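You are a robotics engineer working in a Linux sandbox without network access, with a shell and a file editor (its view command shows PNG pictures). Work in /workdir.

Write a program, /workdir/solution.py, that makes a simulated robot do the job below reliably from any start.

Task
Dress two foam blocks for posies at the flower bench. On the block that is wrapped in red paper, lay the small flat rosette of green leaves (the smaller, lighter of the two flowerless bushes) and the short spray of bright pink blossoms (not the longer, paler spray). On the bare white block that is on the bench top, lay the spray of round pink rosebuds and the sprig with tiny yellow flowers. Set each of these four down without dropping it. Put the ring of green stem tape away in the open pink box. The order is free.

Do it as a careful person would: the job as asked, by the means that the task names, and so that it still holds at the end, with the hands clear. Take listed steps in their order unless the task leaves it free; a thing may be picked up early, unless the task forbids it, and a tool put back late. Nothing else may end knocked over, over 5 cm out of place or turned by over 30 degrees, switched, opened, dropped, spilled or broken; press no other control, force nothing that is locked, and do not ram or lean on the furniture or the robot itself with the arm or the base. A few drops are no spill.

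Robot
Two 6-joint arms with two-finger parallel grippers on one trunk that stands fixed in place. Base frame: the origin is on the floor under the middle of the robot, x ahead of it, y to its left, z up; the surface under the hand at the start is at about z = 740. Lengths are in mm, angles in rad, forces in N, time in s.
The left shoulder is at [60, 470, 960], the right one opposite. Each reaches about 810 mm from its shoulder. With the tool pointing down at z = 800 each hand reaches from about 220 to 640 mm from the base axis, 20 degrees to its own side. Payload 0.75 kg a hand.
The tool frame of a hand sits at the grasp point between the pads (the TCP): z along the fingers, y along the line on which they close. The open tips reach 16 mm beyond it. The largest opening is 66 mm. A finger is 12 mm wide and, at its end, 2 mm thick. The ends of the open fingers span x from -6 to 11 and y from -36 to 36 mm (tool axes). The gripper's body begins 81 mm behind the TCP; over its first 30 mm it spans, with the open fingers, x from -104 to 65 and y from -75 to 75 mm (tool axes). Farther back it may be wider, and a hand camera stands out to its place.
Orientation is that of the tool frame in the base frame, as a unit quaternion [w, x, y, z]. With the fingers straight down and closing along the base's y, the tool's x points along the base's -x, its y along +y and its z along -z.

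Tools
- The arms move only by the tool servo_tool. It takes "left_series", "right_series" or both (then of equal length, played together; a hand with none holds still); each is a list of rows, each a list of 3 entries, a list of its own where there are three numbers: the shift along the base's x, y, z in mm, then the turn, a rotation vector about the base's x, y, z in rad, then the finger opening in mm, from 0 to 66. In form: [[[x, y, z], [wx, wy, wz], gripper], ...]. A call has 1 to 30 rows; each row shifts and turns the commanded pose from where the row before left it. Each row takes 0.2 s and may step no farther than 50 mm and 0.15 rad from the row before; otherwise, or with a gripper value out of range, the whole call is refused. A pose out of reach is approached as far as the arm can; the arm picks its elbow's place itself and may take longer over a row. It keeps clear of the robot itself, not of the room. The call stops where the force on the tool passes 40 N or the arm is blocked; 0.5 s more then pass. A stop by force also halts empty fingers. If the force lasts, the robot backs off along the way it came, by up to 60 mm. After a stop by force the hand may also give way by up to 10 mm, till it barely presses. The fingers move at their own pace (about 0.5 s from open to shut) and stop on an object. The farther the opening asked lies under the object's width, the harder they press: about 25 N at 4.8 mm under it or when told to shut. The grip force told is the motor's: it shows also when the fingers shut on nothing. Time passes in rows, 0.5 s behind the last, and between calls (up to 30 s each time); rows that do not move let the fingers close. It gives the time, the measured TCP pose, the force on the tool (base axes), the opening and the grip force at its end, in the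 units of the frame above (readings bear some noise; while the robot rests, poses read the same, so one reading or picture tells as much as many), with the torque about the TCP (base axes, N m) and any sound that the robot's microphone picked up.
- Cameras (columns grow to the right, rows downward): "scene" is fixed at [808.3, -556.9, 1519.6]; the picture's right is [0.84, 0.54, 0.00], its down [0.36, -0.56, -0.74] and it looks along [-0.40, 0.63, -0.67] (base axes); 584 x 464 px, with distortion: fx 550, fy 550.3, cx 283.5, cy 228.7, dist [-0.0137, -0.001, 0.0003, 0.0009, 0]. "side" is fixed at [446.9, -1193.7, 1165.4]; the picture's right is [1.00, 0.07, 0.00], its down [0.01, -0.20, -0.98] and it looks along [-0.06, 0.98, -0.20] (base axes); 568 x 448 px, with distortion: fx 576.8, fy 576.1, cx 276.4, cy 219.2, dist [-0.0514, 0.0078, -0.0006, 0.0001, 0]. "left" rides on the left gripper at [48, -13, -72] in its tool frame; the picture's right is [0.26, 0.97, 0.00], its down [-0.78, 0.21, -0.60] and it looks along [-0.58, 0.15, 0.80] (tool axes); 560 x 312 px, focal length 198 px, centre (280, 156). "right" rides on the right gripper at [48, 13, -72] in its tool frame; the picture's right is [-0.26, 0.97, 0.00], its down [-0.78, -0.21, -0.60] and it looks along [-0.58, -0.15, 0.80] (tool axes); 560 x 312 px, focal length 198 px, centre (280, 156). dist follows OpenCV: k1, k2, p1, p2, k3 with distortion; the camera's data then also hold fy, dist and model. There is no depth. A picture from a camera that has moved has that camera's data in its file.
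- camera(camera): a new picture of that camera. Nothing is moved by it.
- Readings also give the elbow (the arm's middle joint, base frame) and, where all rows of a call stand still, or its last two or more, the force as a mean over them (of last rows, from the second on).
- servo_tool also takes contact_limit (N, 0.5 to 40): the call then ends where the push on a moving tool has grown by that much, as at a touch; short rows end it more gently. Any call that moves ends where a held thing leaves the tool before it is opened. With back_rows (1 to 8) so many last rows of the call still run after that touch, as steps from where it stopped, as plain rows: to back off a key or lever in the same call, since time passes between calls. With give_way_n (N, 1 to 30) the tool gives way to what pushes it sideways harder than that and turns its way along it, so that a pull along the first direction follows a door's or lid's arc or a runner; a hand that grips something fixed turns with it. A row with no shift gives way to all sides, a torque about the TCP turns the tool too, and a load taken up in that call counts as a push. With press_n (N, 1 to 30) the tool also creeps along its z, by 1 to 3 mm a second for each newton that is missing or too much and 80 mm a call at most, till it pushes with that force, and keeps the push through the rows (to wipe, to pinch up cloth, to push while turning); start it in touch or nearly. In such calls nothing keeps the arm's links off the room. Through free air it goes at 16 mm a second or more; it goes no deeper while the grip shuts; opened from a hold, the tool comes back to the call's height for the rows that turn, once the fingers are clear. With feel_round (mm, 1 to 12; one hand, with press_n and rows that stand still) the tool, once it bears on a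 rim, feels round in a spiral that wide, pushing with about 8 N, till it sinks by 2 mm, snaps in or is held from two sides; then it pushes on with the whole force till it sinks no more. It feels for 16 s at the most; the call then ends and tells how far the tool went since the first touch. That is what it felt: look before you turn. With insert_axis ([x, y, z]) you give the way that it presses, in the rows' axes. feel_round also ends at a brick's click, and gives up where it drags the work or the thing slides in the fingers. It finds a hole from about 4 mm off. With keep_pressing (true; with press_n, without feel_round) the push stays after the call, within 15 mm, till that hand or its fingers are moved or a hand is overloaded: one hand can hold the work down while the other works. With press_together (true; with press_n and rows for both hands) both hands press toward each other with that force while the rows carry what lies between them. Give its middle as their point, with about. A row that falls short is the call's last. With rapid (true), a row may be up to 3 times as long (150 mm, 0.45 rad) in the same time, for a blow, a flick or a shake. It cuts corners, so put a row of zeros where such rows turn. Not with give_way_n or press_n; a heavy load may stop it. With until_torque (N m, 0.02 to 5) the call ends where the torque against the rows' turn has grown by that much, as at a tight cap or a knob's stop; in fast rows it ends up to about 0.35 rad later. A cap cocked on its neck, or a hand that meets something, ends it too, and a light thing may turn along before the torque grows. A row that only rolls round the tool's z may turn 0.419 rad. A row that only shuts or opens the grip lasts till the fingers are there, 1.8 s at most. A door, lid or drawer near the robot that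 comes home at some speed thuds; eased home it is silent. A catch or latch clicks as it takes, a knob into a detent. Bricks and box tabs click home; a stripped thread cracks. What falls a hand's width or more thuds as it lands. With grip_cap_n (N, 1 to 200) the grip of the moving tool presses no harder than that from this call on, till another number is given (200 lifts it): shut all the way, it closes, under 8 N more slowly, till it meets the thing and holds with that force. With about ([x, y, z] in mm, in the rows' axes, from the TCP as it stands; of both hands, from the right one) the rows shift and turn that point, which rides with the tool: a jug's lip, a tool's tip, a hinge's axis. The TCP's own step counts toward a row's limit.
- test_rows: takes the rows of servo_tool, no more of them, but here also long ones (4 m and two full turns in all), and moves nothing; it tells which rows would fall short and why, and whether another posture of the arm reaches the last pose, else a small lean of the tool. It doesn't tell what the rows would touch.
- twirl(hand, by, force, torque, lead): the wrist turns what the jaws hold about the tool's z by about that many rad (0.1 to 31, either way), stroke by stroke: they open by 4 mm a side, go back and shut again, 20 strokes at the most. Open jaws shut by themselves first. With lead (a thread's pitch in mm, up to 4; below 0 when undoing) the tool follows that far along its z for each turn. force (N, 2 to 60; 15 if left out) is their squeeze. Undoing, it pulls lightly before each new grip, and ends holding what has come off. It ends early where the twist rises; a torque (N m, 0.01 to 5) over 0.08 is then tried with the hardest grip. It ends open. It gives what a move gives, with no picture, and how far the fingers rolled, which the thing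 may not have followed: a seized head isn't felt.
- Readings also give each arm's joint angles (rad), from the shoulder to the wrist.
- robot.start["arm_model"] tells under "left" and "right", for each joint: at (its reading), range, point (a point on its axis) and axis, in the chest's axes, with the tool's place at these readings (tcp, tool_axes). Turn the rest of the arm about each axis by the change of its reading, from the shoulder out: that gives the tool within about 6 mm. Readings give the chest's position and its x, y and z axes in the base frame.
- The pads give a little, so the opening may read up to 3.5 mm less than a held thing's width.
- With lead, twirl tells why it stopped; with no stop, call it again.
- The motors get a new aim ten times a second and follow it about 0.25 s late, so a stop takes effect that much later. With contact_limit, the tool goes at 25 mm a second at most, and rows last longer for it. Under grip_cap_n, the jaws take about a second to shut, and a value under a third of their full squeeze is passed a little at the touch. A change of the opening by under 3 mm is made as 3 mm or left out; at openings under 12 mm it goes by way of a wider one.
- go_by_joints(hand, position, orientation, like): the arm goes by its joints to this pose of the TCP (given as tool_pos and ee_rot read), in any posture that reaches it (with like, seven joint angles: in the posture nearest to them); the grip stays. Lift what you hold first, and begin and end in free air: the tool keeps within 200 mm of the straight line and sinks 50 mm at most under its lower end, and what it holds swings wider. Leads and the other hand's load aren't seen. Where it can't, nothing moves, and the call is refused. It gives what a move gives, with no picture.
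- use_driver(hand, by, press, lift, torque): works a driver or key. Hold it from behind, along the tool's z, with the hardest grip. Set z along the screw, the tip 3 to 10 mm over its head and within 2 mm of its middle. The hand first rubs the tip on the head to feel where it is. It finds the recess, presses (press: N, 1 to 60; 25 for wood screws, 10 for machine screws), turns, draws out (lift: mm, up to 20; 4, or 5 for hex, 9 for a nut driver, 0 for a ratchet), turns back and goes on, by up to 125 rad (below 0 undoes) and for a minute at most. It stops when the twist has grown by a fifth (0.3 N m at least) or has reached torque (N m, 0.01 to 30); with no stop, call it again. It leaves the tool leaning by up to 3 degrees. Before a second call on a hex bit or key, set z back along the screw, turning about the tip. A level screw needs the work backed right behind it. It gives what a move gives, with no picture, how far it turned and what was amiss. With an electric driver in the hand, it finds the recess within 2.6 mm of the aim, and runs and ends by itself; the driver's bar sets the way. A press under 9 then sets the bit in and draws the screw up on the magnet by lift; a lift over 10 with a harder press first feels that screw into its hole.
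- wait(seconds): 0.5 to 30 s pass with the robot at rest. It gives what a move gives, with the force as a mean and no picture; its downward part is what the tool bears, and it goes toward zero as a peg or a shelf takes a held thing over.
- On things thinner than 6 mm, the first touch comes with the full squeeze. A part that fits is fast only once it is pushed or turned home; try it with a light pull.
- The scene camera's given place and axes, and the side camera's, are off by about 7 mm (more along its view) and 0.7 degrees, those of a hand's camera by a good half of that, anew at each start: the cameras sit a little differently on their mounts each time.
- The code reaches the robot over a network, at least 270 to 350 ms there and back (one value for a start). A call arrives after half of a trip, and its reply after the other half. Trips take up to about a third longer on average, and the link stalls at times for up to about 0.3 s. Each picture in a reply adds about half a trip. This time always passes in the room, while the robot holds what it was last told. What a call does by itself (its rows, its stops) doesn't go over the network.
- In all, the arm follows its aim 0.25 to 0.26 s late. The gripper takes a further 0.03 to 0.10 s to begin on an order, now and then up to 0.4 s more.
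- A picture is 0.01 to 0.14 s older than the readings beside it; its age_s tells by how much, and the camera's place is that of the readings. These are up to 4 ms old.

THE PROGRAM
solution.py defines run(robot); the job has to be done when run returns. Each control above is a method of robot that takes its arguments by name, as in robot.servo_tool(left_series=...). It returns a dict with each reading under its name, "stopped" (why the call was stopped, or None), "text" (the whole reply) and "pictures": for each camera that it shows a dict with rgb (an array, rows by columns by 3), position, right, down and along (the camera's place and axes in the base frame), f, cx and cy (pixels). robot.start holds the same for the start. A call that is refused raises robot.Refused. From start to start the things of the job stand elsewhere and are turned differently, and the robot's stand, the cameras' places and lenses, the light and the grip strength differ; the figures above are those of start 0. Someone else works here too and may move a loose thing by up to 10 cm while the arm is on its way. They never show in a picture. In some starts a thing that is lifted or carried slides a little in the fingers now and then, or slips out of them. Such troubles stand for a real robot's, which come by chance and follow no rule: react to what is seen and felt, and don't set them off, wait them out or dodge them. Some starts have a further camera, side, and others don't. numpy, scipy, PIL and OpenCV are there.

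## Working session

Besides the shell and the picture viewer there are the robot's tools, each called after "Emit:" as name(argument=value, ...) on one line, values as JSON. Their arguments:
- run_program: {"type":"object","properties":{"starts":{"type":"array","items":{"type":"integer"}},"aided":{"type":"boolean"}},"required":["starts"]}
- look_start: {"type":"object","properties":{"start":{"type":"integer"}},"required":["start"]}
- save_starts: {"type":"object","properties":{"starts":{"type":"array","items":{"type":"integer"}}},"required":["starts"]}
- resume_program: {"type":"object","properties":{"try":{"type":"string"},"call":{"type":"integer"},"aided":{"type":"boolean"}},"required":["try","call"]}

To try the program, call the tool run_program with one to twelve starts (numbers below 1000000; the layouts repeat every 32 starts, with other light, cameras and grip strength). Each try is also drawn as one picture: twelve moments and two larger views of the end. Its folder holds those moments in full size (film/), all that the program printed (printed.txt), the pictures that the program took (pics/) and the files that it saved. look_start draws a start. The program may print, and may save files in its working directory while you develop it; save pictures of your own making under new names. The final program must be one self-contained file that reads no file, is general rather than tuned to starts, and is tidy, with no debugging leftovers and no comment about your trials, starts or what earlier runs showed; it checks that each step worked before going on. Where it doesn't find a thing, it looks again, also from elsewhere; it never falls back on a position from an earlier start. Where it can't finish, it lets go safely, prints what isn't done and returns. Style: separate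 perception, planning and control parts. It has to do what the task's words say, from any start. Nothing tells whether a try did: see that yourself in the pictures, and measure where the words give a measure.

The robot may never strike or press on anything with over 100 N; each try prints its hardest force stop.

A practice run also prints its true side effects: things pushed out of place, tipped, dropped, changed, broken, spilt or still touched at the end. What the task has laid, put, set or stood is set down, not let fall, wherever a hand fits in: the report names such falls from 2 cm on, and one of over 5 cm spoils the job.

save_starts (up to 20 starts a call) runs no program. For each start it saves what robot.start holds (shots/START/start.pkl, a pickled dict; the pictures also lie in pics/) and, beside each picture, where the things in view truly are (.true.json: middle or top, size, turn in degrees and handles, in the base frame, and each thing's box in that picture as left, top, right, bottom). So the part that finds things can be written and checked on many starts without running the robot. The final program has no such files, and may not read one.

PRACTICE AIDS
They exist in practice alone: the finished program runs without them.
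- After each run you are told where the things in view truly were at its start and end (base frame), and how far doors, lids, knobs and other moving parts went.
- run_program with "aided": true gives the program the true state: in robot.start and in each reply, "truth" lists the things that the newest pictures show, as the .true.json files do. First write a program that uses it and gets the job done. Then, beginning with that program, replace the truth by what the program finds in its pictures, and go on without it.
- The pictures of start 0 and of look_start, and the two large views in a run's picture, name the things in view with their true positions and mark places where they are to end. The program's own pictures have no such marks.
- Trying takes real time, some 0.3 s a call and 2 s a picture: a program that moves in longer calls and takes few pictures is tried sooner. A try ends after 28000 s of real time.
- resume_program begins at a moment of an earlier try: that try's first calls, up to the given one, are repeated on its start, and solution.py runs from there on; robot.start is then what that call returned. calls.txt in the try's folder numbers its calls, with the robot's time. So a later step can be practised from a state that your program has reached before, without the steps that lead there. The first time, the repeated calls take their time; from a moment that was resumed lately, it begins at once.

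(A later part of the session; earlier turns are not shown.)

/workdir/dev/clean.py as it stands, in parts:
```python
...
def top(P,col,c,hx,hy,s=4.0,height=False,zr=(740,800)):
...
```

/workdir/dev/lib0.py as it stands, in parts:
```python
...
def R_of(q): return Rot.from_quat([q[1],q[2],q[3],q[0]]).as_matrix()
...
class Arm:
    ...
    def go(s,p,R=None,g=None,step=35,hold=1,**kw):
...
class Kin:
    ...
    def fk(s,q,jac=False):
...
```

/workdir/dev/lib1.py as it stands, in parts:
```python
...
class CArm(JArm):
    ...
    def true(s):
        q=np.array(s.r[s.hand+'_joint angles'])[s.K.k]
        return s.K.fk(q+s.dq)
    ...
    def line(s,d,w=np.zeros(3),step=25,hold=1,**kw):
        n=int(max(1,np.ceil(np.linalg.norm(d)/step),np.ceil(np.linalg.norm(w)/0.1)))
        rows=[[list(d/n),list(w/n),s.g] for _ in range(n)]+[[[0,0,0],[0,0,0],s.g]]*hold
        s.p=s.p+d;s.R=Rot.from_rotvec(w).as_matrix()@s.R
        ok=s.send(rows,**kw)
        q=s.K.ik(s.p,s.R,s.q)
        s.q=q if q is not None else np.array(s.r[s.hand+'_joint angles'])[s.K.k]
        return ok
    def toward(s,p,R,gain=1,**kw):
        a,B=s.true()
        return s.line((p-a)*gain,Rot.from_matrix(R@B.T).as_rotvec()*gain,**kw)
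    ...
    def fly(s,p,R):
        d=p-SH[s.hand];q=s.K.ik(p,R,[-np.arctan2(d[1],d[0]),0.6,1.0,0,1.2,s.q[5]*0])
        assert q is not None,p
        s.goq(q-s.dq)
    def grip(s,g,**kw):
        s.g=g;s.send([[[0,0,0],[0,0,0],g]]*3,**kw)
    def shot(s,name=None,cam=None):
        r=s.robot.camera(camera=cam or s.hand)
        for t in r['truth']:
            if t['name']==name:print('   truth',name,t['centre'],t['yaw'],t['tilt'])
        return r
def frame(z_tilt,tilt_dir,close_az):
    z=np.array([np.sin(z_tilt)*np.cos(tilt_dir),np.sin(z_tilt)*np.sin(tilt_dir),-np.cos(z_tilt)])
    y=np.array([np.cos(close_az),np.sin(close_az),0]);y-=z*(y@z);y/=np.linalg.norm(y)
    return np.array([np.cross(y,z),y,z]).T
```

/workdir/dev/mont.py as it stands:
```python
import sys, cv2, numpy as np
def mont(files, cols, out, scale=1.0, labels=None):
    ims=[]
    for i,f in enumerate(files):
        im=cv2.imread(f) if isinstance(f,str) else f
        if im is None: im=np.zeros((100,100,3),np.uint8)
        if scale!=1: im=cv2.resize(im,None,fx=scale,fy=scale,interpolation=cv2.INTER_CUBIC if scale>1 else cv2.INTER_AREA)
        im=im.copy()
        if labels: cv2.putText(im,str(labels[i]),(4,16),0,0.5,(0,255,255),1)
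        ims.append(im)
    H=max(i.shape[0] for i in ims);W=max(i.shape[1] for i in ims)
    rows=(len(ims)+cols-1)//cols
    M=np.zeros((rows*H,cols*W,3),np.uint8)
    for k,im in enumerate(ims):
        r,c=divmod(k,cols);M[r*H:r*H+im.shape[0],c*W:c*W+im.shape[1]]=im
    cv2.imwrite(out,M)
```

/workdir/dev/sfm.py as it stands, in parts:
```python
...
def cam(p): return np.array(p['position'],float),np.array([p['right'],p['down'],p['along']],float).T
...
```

View /workdir/view/m0.png

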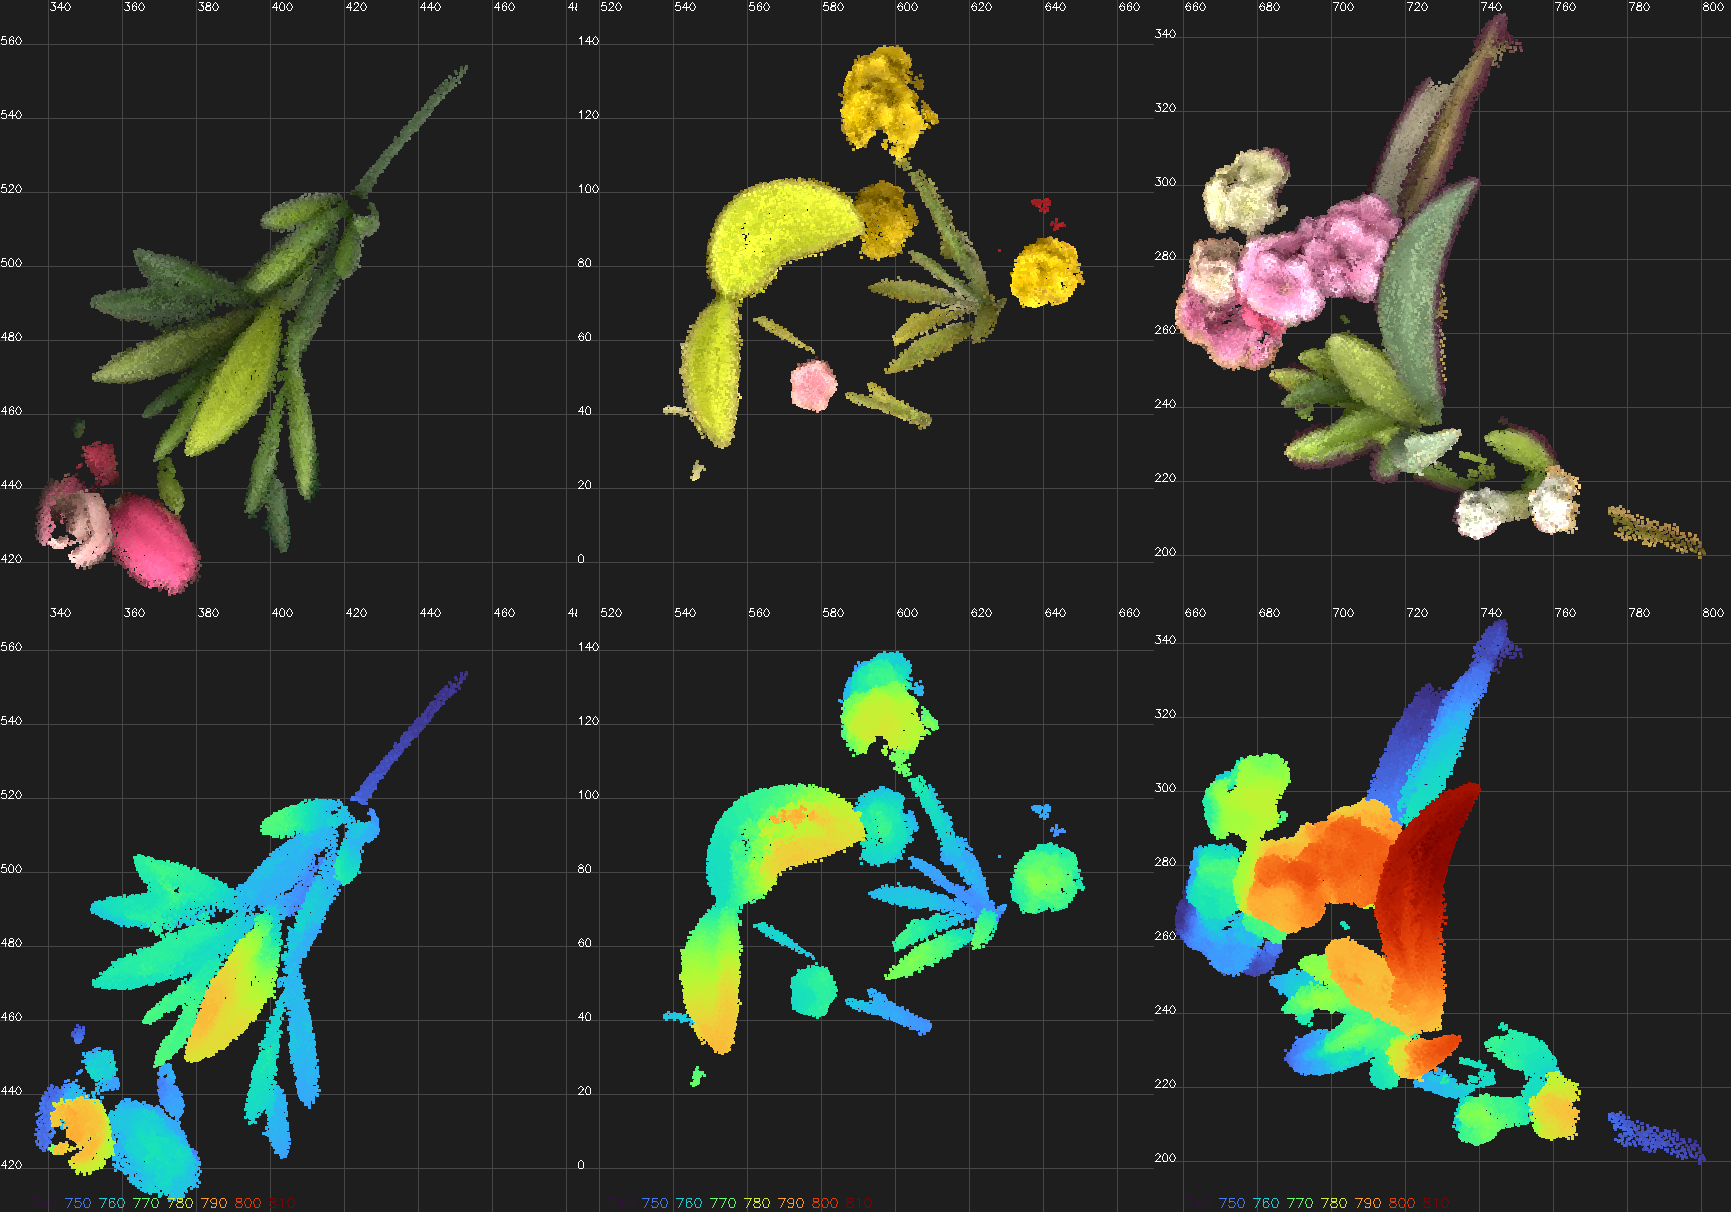

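```bash
cd /workdir; cat > dev/t1.py <<'E'
import sys; sys.path.insert(0,'/workdir/dev')
from clean import *
from mont import mont
out=pickle.load(open('dev/clouds1.pkl','rb'))
mont([top(*out['light leafy bush'][:2],(285,262),70,72,4.2,h,(740,800)) for h in(0,1)],2,'view/m0.png')
E
python3 dev/t1.py
```

```text
(no output)
```

View /workdir/view/m0.png

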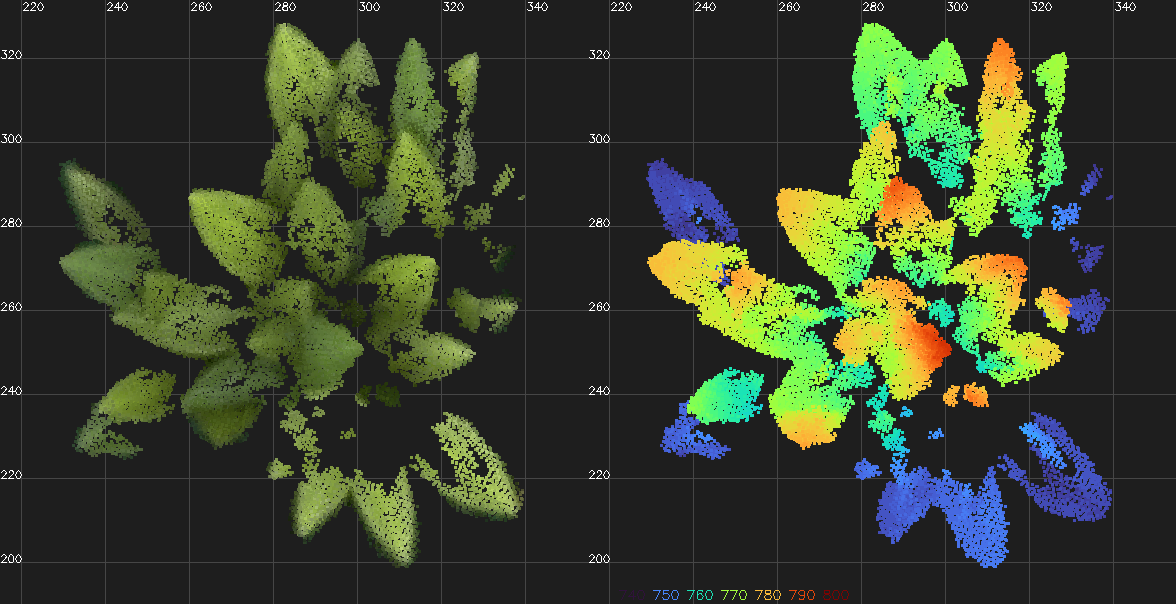

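```bash
cd /workdir; cat > dev/trial.py <<'E'
from lib1 import *
NOM={'rosebud spray':([407,479,756],11,26),'light leafy bush':([287,261,766],-178,2),'mimosa sprig':([590,68,759],-91,33),'bright blossom spray':([735,269,766],-90,9)}
rad=np.radians
def Rz(a):return Rot.from_rotvec([0,0,a]).as_matrix()
def tr(r,name):
    for t in r['truth']:
        if t['name']==name:return np.array(t['centre'],float),t['yaw'],t['tilt']
def wrap(a):return (a+180)%360-180
def trial(L,name,tag,tip,az,op,tilt=0,tdir=0,cap=None,pic=False,back=None):
    r=L.robot.camera(camera='scene') if tr(L.r,name) is None else L.r
    c,yaw,tl=tr(r,name);c0,y0,t0=NOM[name]
    if abs(tl-t0)>5 or np.linalg.norm(c-c0)>60: print(tag,'SKIP',c,yaw,tl);return
    G=Rz(rad(wrap(yaw-y0)));R0=frame(rad(tilt),rad(tdir),rad(az));p0=np.array(tip,float)-R0[:,2]*16
    p=G@(p0-c0)+c;p[2]=p0[2];R=G@R0
    up=-R[:,2] if back is None else np.array(back,float)
    L.g=op;s=[]
    def note(k,ref,off=0):
        t=tr(L.r,name)
        if t is None:s.append(k+':?');return
        d=t[0]-ref[0]-off;s.append(f"{k}:{d[0]:.0f},{d[1]:.0f},{d[2]:.0f} y{wrap(t[1]-ref[1]):.0f} t{t[2]-ref[2]}");return t
    if np.linalg.norm(L.true()[0]-p)>110 or np.linalg.norm(Rot.from_matrix(L.R@R.T).as_rotvec())>0.5:
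        L.line(np.array([0,0,max(0,860-L.p[2])]))
        try:L.fly(p+up*75,R)
        except AssertionError: print(tag,'no IK');return
    else: L.toward(p+up*75,R)
    L.toward(p+up*45,R)
    L.robot.camera(camera='scene') if tr(L.r,name) is None else 0
    L.toward(p+up*12,R,step=11);L.toward(p,R,step=6)
    e=L.true()[0]-p;ref=(c,yaw,tl);note('in',ref);F=L.r['left_wrist_force'][2]
    L.grip(0,**({'grip_cap_n':cap} if cap else {}));g=L.r['left_finger_gap'];t1=note('shut',ref);a=L.true()[0]
    if pic:L.shot()
    ok=L.line(np.array([0,0,30.]),step=10) and L.line(np.array([0,0,35.]),step=20)
    if ok and L.r['left_finger_gap']>0.5:
        note('up',t1,L.true()[0]-a)
        L.line(np.array([-60,0,0.]),step=30,hold=0);L.line(np.array([60,0,0.]),step=30)
        note('shk',t1,L.true()[0]-a);s.append(f"gap {g}>{L.r['left_finger_gap']}")
        L.toward(p0+[0,0,20],R0,step=15);L.toward(p0+[0,0,1+max(0,e[2])],R0,step=8)
        L.grip(op);t2=note('open',NOM[name]);L.line(up*40,step=10);L.line(up*40,step=20);note('out',t2)
    else: s.append(f'LOST gap {g}');L.grip(op);L.line(up*40,step=20);note('out',ref)
    print(tag,'e',e.round(0),f'Fz{F:.0f}','|'.join(s))
E
cat > solution.py <<'E'
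import sys
sys.path.insert(0,'/workdir/dev')
from trial import *
def run(robot):
    L=CArm(robot,'left');R=Arm(robot,'right')
    R.go([300,-400,1020])
    n='rosebud spray'
    trial(L,n,'R stem',[432,532,741],139,30,pic=True)
    trial(L,n,'R leaf',[389,468,770],150,36,pic=True)
    trial(L,n,'R neck',[411,503,742],139,50,pic=True)
    trial(L,n,'R palebud',[349,429,766],49,40,pic=True)
    trial(L,n,'R head',[359,428,744],160,66,pic=True)
    n='light leafy bush'
    trial(L,n,'B side',[247,264,757],62,44,pic=True)
    trial(L,n,'B side2',[255,260,757],55,40,pic=True)
    trial(L,n,'B tuft',[287,253,768],20,36,pic=True)
    trial(L,n,'B ygroup',[302,308,752],0,66,pic=True)
    trial(L,n,'B right',[318,258,758],90,48,pic=True)
    n='mimosa sprig'
    trial(L,n,'M big',[597,122,750],20,48,18,-33,pic=True)
    trial(L,n,'M big2',[599,121,755],45,44,18,-33,pic=True)
    trial(L,n,'M stem',[594,20,744],-34,22,30,-38,pic=True,back=[-.2,.2,1])
    n='bright blossom spray'
    trial(L,n,'S ridge',[690,276,773],110,40,22,-17,pic=True,back=[0,0,1])
    trial(L,n,'S front',[672,267,744],73,52,24,-18,pic=True)
    trial(L,n,'S leaves',[704,240,750],65,56,36,-20,pic=True)
E
```

```text
(no output)
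```

Emit:
run_program(starts=[1], aided=true)

```text
start 1: the program ran to its end; ended at 386 s after 232 calls; force stops 1, the hardest at 45 N; side effects: blossom is still touched; picture: runs/007_start1/film.png
truly, at the start (base frame, mm): light leafy bush middle [287.0, 261.0, 766.0], turned -178.0 degrees; wrapped foam block middle [356.0, 84.0, 761.0], turned 103.0 degrees; rosebud spray middle [407.0, 479.0, 756.0], turned 11.0 degrees; foam block middle [445.0, 262.0, 763.0], turned 9.0 degrees; mimosa sprig middle [590.0, 68.0, 759.0], turned -91.0 degrees; bright blossom spray middle [735.0, 269.0, 766.0], turned -90.0 degrees; green stem tape middle [282.0, -152.0, 746.0], turned 166.0 degrees; gift box middle [335.0, -311.0, 788.0], turned -108.0 degrees
truly, at the end (base frame, mm): light leafy bush middle [283.0, 268.0, 766.0], turned -174.0 degrees; wrapped foam block middle [356.0, 84.0, 761.0], turned 103.0 degrees; rosebud spray middle [407.0, 480.0, 756.0], turned 10.0 degrees; foam block middle [445.0, 262.0, 763.0], turned 9.0 degrees; mimosa sprig middle [560.0, 58.0, 758.0], turned -85.0 degrees; bright blossom spray middle [706.0, 289.0, 807.0], turned -84.0 degrees; green stem tape middle [282.0, -152.0, 746.0], turned 166.0 degrees; gift box middle [335.0, -311.0, 788.0], turned -108.0 degrees; pale blossom spray middle [823.0, 212.0, 773.0], turned -99.0 degrees; red wrapping square middle [739.0, 122.0, 740.0], its own corners [[702.0, 213.0, 740.0], [624.0, 99.0, 740.0], [783.0, 21.0, 742.0], [846.0, 156.0, 741.0]], 100% lying open; lily stem middle [821.0, 158.0, 803.0], turned -86.0 degrees; narrow tape roll middle [745.0, 117.0, 747.0], turned -100.0 degrees; free end of the tape middle [750.0, 115.0, 747.0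], its own corners [[712.0, 146.0, 741.0], [712.0, 146.0, 752.0], [701.0, 113.0, 753.0], [701.0, 113.0, 741.0]], 34% lying open; peony bud stem middle [829.0, 324.0, 780.0], turned -88.0 degrees; dark leafy bush middle [884.0, 244.0, 793.0], turned -88.0 degrees; white rose spray middle [876.0, 199.0, 842.0], turned -108.0 degrees
go [ 300. -400. 1020.] err [-1.  -1.1  5.1] [0.8 0.7 0.1] F [11.9, 4.4, 5.4] None [] 3.2
R stem e [-0.  0.  0.] Fz5 in:0,0,0 y0 t0|shut:-6,7,4 y7 t-6|up:1,-1,3 y0 t-2|shk:1,-1,0 y0 t0|gap 1.3>1.3|open:4,0,0 y3 t0|out:0,0,0 y0 t0
R leaf e [2. 1. 0.] Fz6 in:0,0,0 y0 t0|shut:-1,1,1 y0 t-3|up:-1,-0,-1 y-2 t0|shk:0,-0,-1 y-3 t0|gap 8.0>4.3|open:-6,4,2 y-4 t-8|out:4,-4,-2 y-1 t8
R neck e [-3. -0. -1.] Fz8 in:0,0,0 y0 t0|shut:-1,0,1 y-2 t3|up:-0,1,-0 y-1 t3|shk:-0,1,-1 y-1 t3|gap 11.8>5.9|open:-2,3,0 y-3 t0|out:0,0,0 y0 t0
R palebud e [-2. -1. -0.] Fz6 in:0,0,0 y0 t0|shut:2,1,1 y-1 t0|up:-1,1,3 y0 t2|shk:-0,1,4 y0 t2|gap 14.1>8.8|open:8,5,0 y0 t0|out:0,0,0 y0 t0
R head e [-1.  1. -1.] Fz6 in:0,0,0 y0 t0|shut:-1,1,1 y-2 t0|up:1,0,-1 y1 t1|shk:1,1,0 y1 t0|gap 27.9>19.5|open:0,1,0 y-1 t0|out:0,0,0 y0 t0
B side e [-1.  0. -0.] Fz6 in:7,-4,0 y-3 t0|shut:7,-10,0 y-4 t0|up:1,-1,-2 y-2 t0|shk:0,-2,-0 y-3 t1|gap 10.2>9.8|open:7,-14,0 y-8 t0|out:0,0,0 y0 t0
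STOP stopped in row 3 (left hand): the force on the tool passed its limit at 45 N (the readings are from after the stop); the commanded pose is now the measured one
B side2 e [ 5. -3. 19.] Fz3 in:0,-1,1 y0 t4|shut:2,8,0 y4 t0|LOST gap 0.0|out:1,9,0 y2 t0
B tuft e [-1. -0. -0.] Fz7 in:0,0,0 y0 t0|shut:4,-1,0 y-16 t-1|up:-0,1,-0 y1 t1|shk:1,0,-0 y1 t0|gap 18.8>18.8|open:3,3,0 y-11 t-1|out:-2,2,0 y0 t1
B ygroup e [-1.  0. -0.] Fz6 in:0,0,0 y0 t0|shut:-1,0,0 y2 t0|up:-1,0,-1 y0 t0|shk:-0,0,-0 y0 t0|gap 45.1>44.9|open:0,-1,0 y2 t0|out:0,0,0 y0 t0
B right e [ 1. -3.  6.] Fz21 in:-2,0,0 y1 t0|shut:-2,3,0 y2 t0|up:-0,-1,1 y-1 t0|shk:0,-0,-0 y-1 t0|gap 33.3>33.2|open:-3,7,0 y3 t0|out:-1,0,0 y1 t0
M big e [2. 1. 1.] Fz3 in:0,0,0 y0 t0|shut:0,-1,2 y2 t1|up:-15,4,-4 y-12 t-7|shk:-17,4,-5 y-14 t-7|gap 7.8>7.3|open:-16,-1,-2 y1 t-5|out:0,0,1 y0 t0
M big2 e [ 3. -3. 13.] Fz15 in:5,-2,-1 y1 t5|shut:-1,-11,0 y-4 t1|LOST gap 0.0|out:-1,-11,0 y-4 t1
M stem e [ 2. -3. 13.] Fz16 in:-7,0,10 y-10 t1|shut:0,-3,8 y-9 t3|LOST gap 2.4|out:-13,2,0 y9 t1
S ridge e [2. 1. 9.] Fz8 in:2,0,-1 y0 t1|shut:1,0,8 y-2 t13|up:-1,-5,-3 y-1 t-3|shk:-1,-7,-2 y-5 t1|gap 8.8>5.7|open:-2,-18,0 y-10 t0|out:-2,4,0 y1 t0
S front e [1. 0. 1.] Fz6 in:8,-20,0 y-5 t0|shut:8,-20,0 y-5 t0|LOST gap 0.0|out:8,-20,0 y-5 t0
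S leaves e [ 2. -2.  7.] Fz19 in:14,-16,6 y3 t9|shut:8,-24,6 y5 t10|up:-1,-0,-6 y1 t-5|shk:-1,1,-4 y0 t-4|gap 22.7>22.3|open:16,-6,7 y6 t8|out:-45,26,34 y0 t-2
```

```bash
cd /workdir; cat $(ls -d runs/* | tail -1)/printed.txt
```

```text
go [ 300. -400. 1020.] err [-1.  -1.1  5.1] [0.8 0.7 0.1] F [11.9, 4.4, 5.4] None [] 3.2
R stem e [-0.  0.  0.] Fz5 in:0,0,0 y0 t0|shut:-6,7,4 y7 t-6|up:1,-1,3 y0 t-2|shk:1,-1,0 y0 t0|gap 1.3>1.3|open:4,0,0 y3 t0|out:0,0,0 y0 t0
R leaf e [2. 1. 0.] Fz6 in:0,0,0 y0 t0|shut:-1,1,1 y0 t-3|up:-1,-0,-1 y-2 t0|shk:0,-0,-1 y-3 t0|gap 8.0>4.3|open:-6,4,2 y-4 t-8|out:4,-4,-2 y-1 t8
R neck e [-3. -0. -1.] Fz8 in:0,0,0 y0 t0|shut:-1,0,1 y-2 t3|up:-0,1,-0 y-1 t3|shk:-0,1,-1 y-1 t3|gap 11.8>5.9|open:-2,3,0 y-3 t0|out:0,0,0 y0 t0
R palebud e [-2. -1. -0.] Fz6 in:0,0,0 y0 t0|shut:2,1,1 y-1 t0|up:-1,1,3 y0 t2|shk:-0,1,4 y0 t2|gap 14.1>8.8|open:8,5,0 y0 t0|out:0,0,0 y0 t0
R head e [-1.  1. -1.] Fz6 in:0,0,0 y0 t0|shut:-1,1,1 y-2 t0|up:1,0,-1 y1 t1|shk:1,1,0 y1 t0|gap 27.9>19.5|open:0,1,0 y-1 t0|out:0,0,0 y0 t0
B side e [-1.  0. -0.] Fz6 in:7,-4,0 y-3 t0|shut:7,-10,0 y-4 t0|up:1,-1,-2 y-2 t0|shk:0,-2,-0 y-3 t1|gap 10.2>9.8|open:7,-14,0 y-8 t0|out:0,0,0 y0 t0
STOP stopped in row 3 (left hand): the force on the tool passed its limit at 45 N (the readings are from after the stop); the commanded pose is now the measured one
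B side2 e [ 5. -3. 19.] Fz3 in:0,-1,1 y0 t4|shut:2,8,0 y4 t0|LOST gap 0.0|out:1,9,0 y2 t0
B tuft e [-1. -0. -0.] Fz7 in:0,0,0 y0 t0|shut:4,-1,0 y-16 t-1|up:-0,1,-0 y1 t1|shk:1,0,-0 y1 t0|gap 18.8>18.8|open:3,3,0 y-11 t-1|out:-2,2,0 y0 t1
B ygroup e [-1.  0. -0.] Fz6 in:0,0,0 y0 t0|shut:-1,0,0 y2 t0|up:-1,0,-1 y0 t0|shk:-0,0,-0 y0 t0|gap 45.1>44.9|open:0,-1,0 y2 t0|out:0,0,0 y0 t0
B right e [ 1. -3.  6.] Fz21 in:-2,0,0 y1 t0|shut:-2,3,0 y2 t0|up:-0,-1,1 y-1 t0|shk:0,-0,-0 y-1 t0|gap 33.3>33.2|open:-3,7,0 y3 t0|out:-1,0,0 y1 t0
M big e [2. 1. 1.] Fz3 in:0,0,0 y0 t0|shut:0,-1,2 y2 t1|up:-15,4,-4 y-12 t-7|shk:-17,4,-5 y-14 t-7|gap 7.8>7.3|open:-16,-1,-2 y1 t-5|out:0,0,1 y0 t0
M big2 e [ 3. -3. 13.] Fz15 in:5,-2,-1 y1 t5|shut:-1,-11,0 y-4 t1|LOST gap 0.0|out:-1,-11,0 y-4 t1
M stem e [ 2. -3. 13.] Fz16 in:-7,0,10 y-10 t1|shut:0,-3,8 y-9 t3|LOST gap 2.4|out:-13,2,0 y9 t1
S ridge e [2. 1. 9.] Fz8 in:2,0,-1 y0 t1|shut:1,0,8 y-2 t13|up:-1,-5,-3 y-1 t-3|shk:-1,-7,-2 y-5 t1|gap 8.8>5.7|open:-2,-18,0 y-10 t0|out:-2,4,0 y1 t0
S front e [1. 0. 1.] Fz6 in:8,-20,0 y-5 t0|shut:8,-20,0 y-5 t0|LOST gap 0.0|out:8,-20,0 y-5 t0
S leaves e [ 2. -2.  7.] Fz19 in:14,-16,6 y3 t9|shut:8,-24,6 y5 t10|up:-1,-0,-6 y1 t-5|shk:-1,1,-4 y0 t-4|gap 22.7>22.3|open:16,-6,7 y6 t8|out:-45,26,34 y0 t-2
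```

```bash
cd /workdir; python3 -c "
import sys,glob,cv2; sys.path.insert(0,'dev')
from mont import mont
f=sorted(glob.glob('runs/007_start1/pics/*_left.png'))[1:]
k=[0,2,4,7,8,10,11,12,13,14,15]
mont([(255*(cv2.imread(f[i])[:200,100:460]/255.)**.75).astype('uint8') for i in k],4,'view/m0.png',1.15,k)
"
```

```text
(no output)
```

View /workdir/view/m0.png

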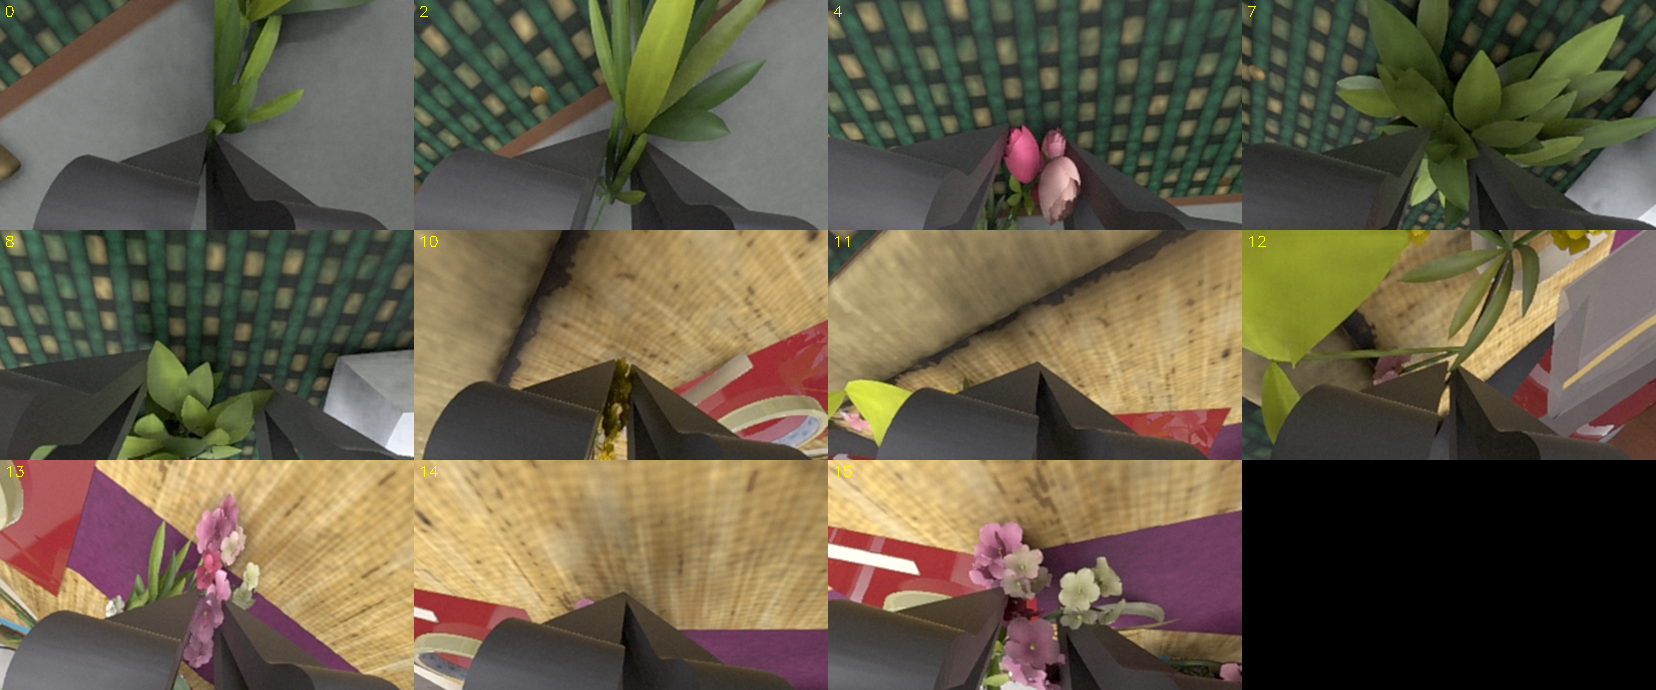

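```bash
cd /workdir; cat > dev/t1.py <<'E'
import sys; sys.path.insert(0,'/workdir/dev')
from sfm import *
for run in ('runs/004_start1','runs/004_start5'):
    st,log=pickle.load(open(f'{run}/log.pkl','rb'));K=Kin(st,'left');D=[];E=[];W=[]
    for n,r,s,c in log:
        t,C=cam(s['pictures']['left']);q=np.array(r['left_joint angles'])[K.k];p,R=K.fk(q)
        D.append(t-R@[48.3,-12.8,-72]-p);E.append(r['left_tool_pos']-p)
    print(np.mean(D,0).round(2),np.std(D,0).round(2),np.mean(E,0).round(2),np.std(E,0).round(2))
    print(st['left_tool_pos'],st['pictures']['left']['position']-R_of(st['left_ee_rot'])@[48.3,-12.8,-72],K.tcp, K.pt[1])
for s in range(0,32,4):
    d=pickle.load(open(f'shots/{s}/start.pkl','rb'));K=Kin(d,'left')
    print(s,K.pt[:2].ravel(),np.linalg.norm(np.diff(K.pt,axis=0),axis=1).round(1),np.linalg.norm(K.tcp-K.pt[4]).round(1),(d['pictures']['left']['position']-R_of(d['left_ee_rot'])@[48.3,-12.8,-72]-K.tcp).round(1))
E
python3 dev/t1.py
```

```text
[-0.06  1.13  0.06] [0.23 0.31 0.46] [-0.01 -0.09  0.04] [0.25 0.29 0.36]
[369.8, 335.4, 1113.1] [ 369.84871133  337.03687044 1113.09361577] [ 369.8  335.6 1113.1] [ 60. 470. 960.]
[ 0.92 -1.23 -0.27] [0.35 0.27 0.42] [ 0.01 -0.02 -0.15] [0.31 0.24 0.31]
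[421.3, 338.0, 1052.7] [ 422.50365329  336.99295221 1052.77206764] [ 421.3  338.3 1052.6] [ 60. 470. 960.]
0 [ 60. 470. 912.  60. 470. 960.] [ 48.  305.9 200.  100.1 104.7] 199.7 [-1.4  0.1 -0. ]
4 [ 60. 470. 912.  60. 470. 960.] [ 48.  305.8 200.  100.  104.8] 199.8 [ 0.8 -0.8 -0.1]
8 [ 60. 470. 912.  60. 470. 960.] [ 48.  305.8 200.  100.  104.7] 199.7 [ 0.2 -1.   0.2]
12 [ 60. 470. 912.  60. 470. 960.] [ 48.  305.9 200.  100.  104.7] 199.7 [-1.5  0.2  0. ]
16 [ 60. 470. 912.  60. 470. 960.] [ 48.  305.9 200.  100.  104.7] 199.7 [-0.6  1.1  0.1]
20 [ 60. 470. 912.  60. 470. 960.] [ 48.  305.8 200.  100.  104.7] 199.7 [-1.4  0.3 -0.3]
24 [ 60. 470. 912.  60. 470. 960.] [ 48.  305.9 200.  100.  104.7] 199.7 [ 0.  -1.7  0.2]
28 [ 60. 470. 912.  60. 470. 960.] [ 48.  305.8 200.  100.  104.8] 199.7 [-0.1  1.5 -0.1]
```

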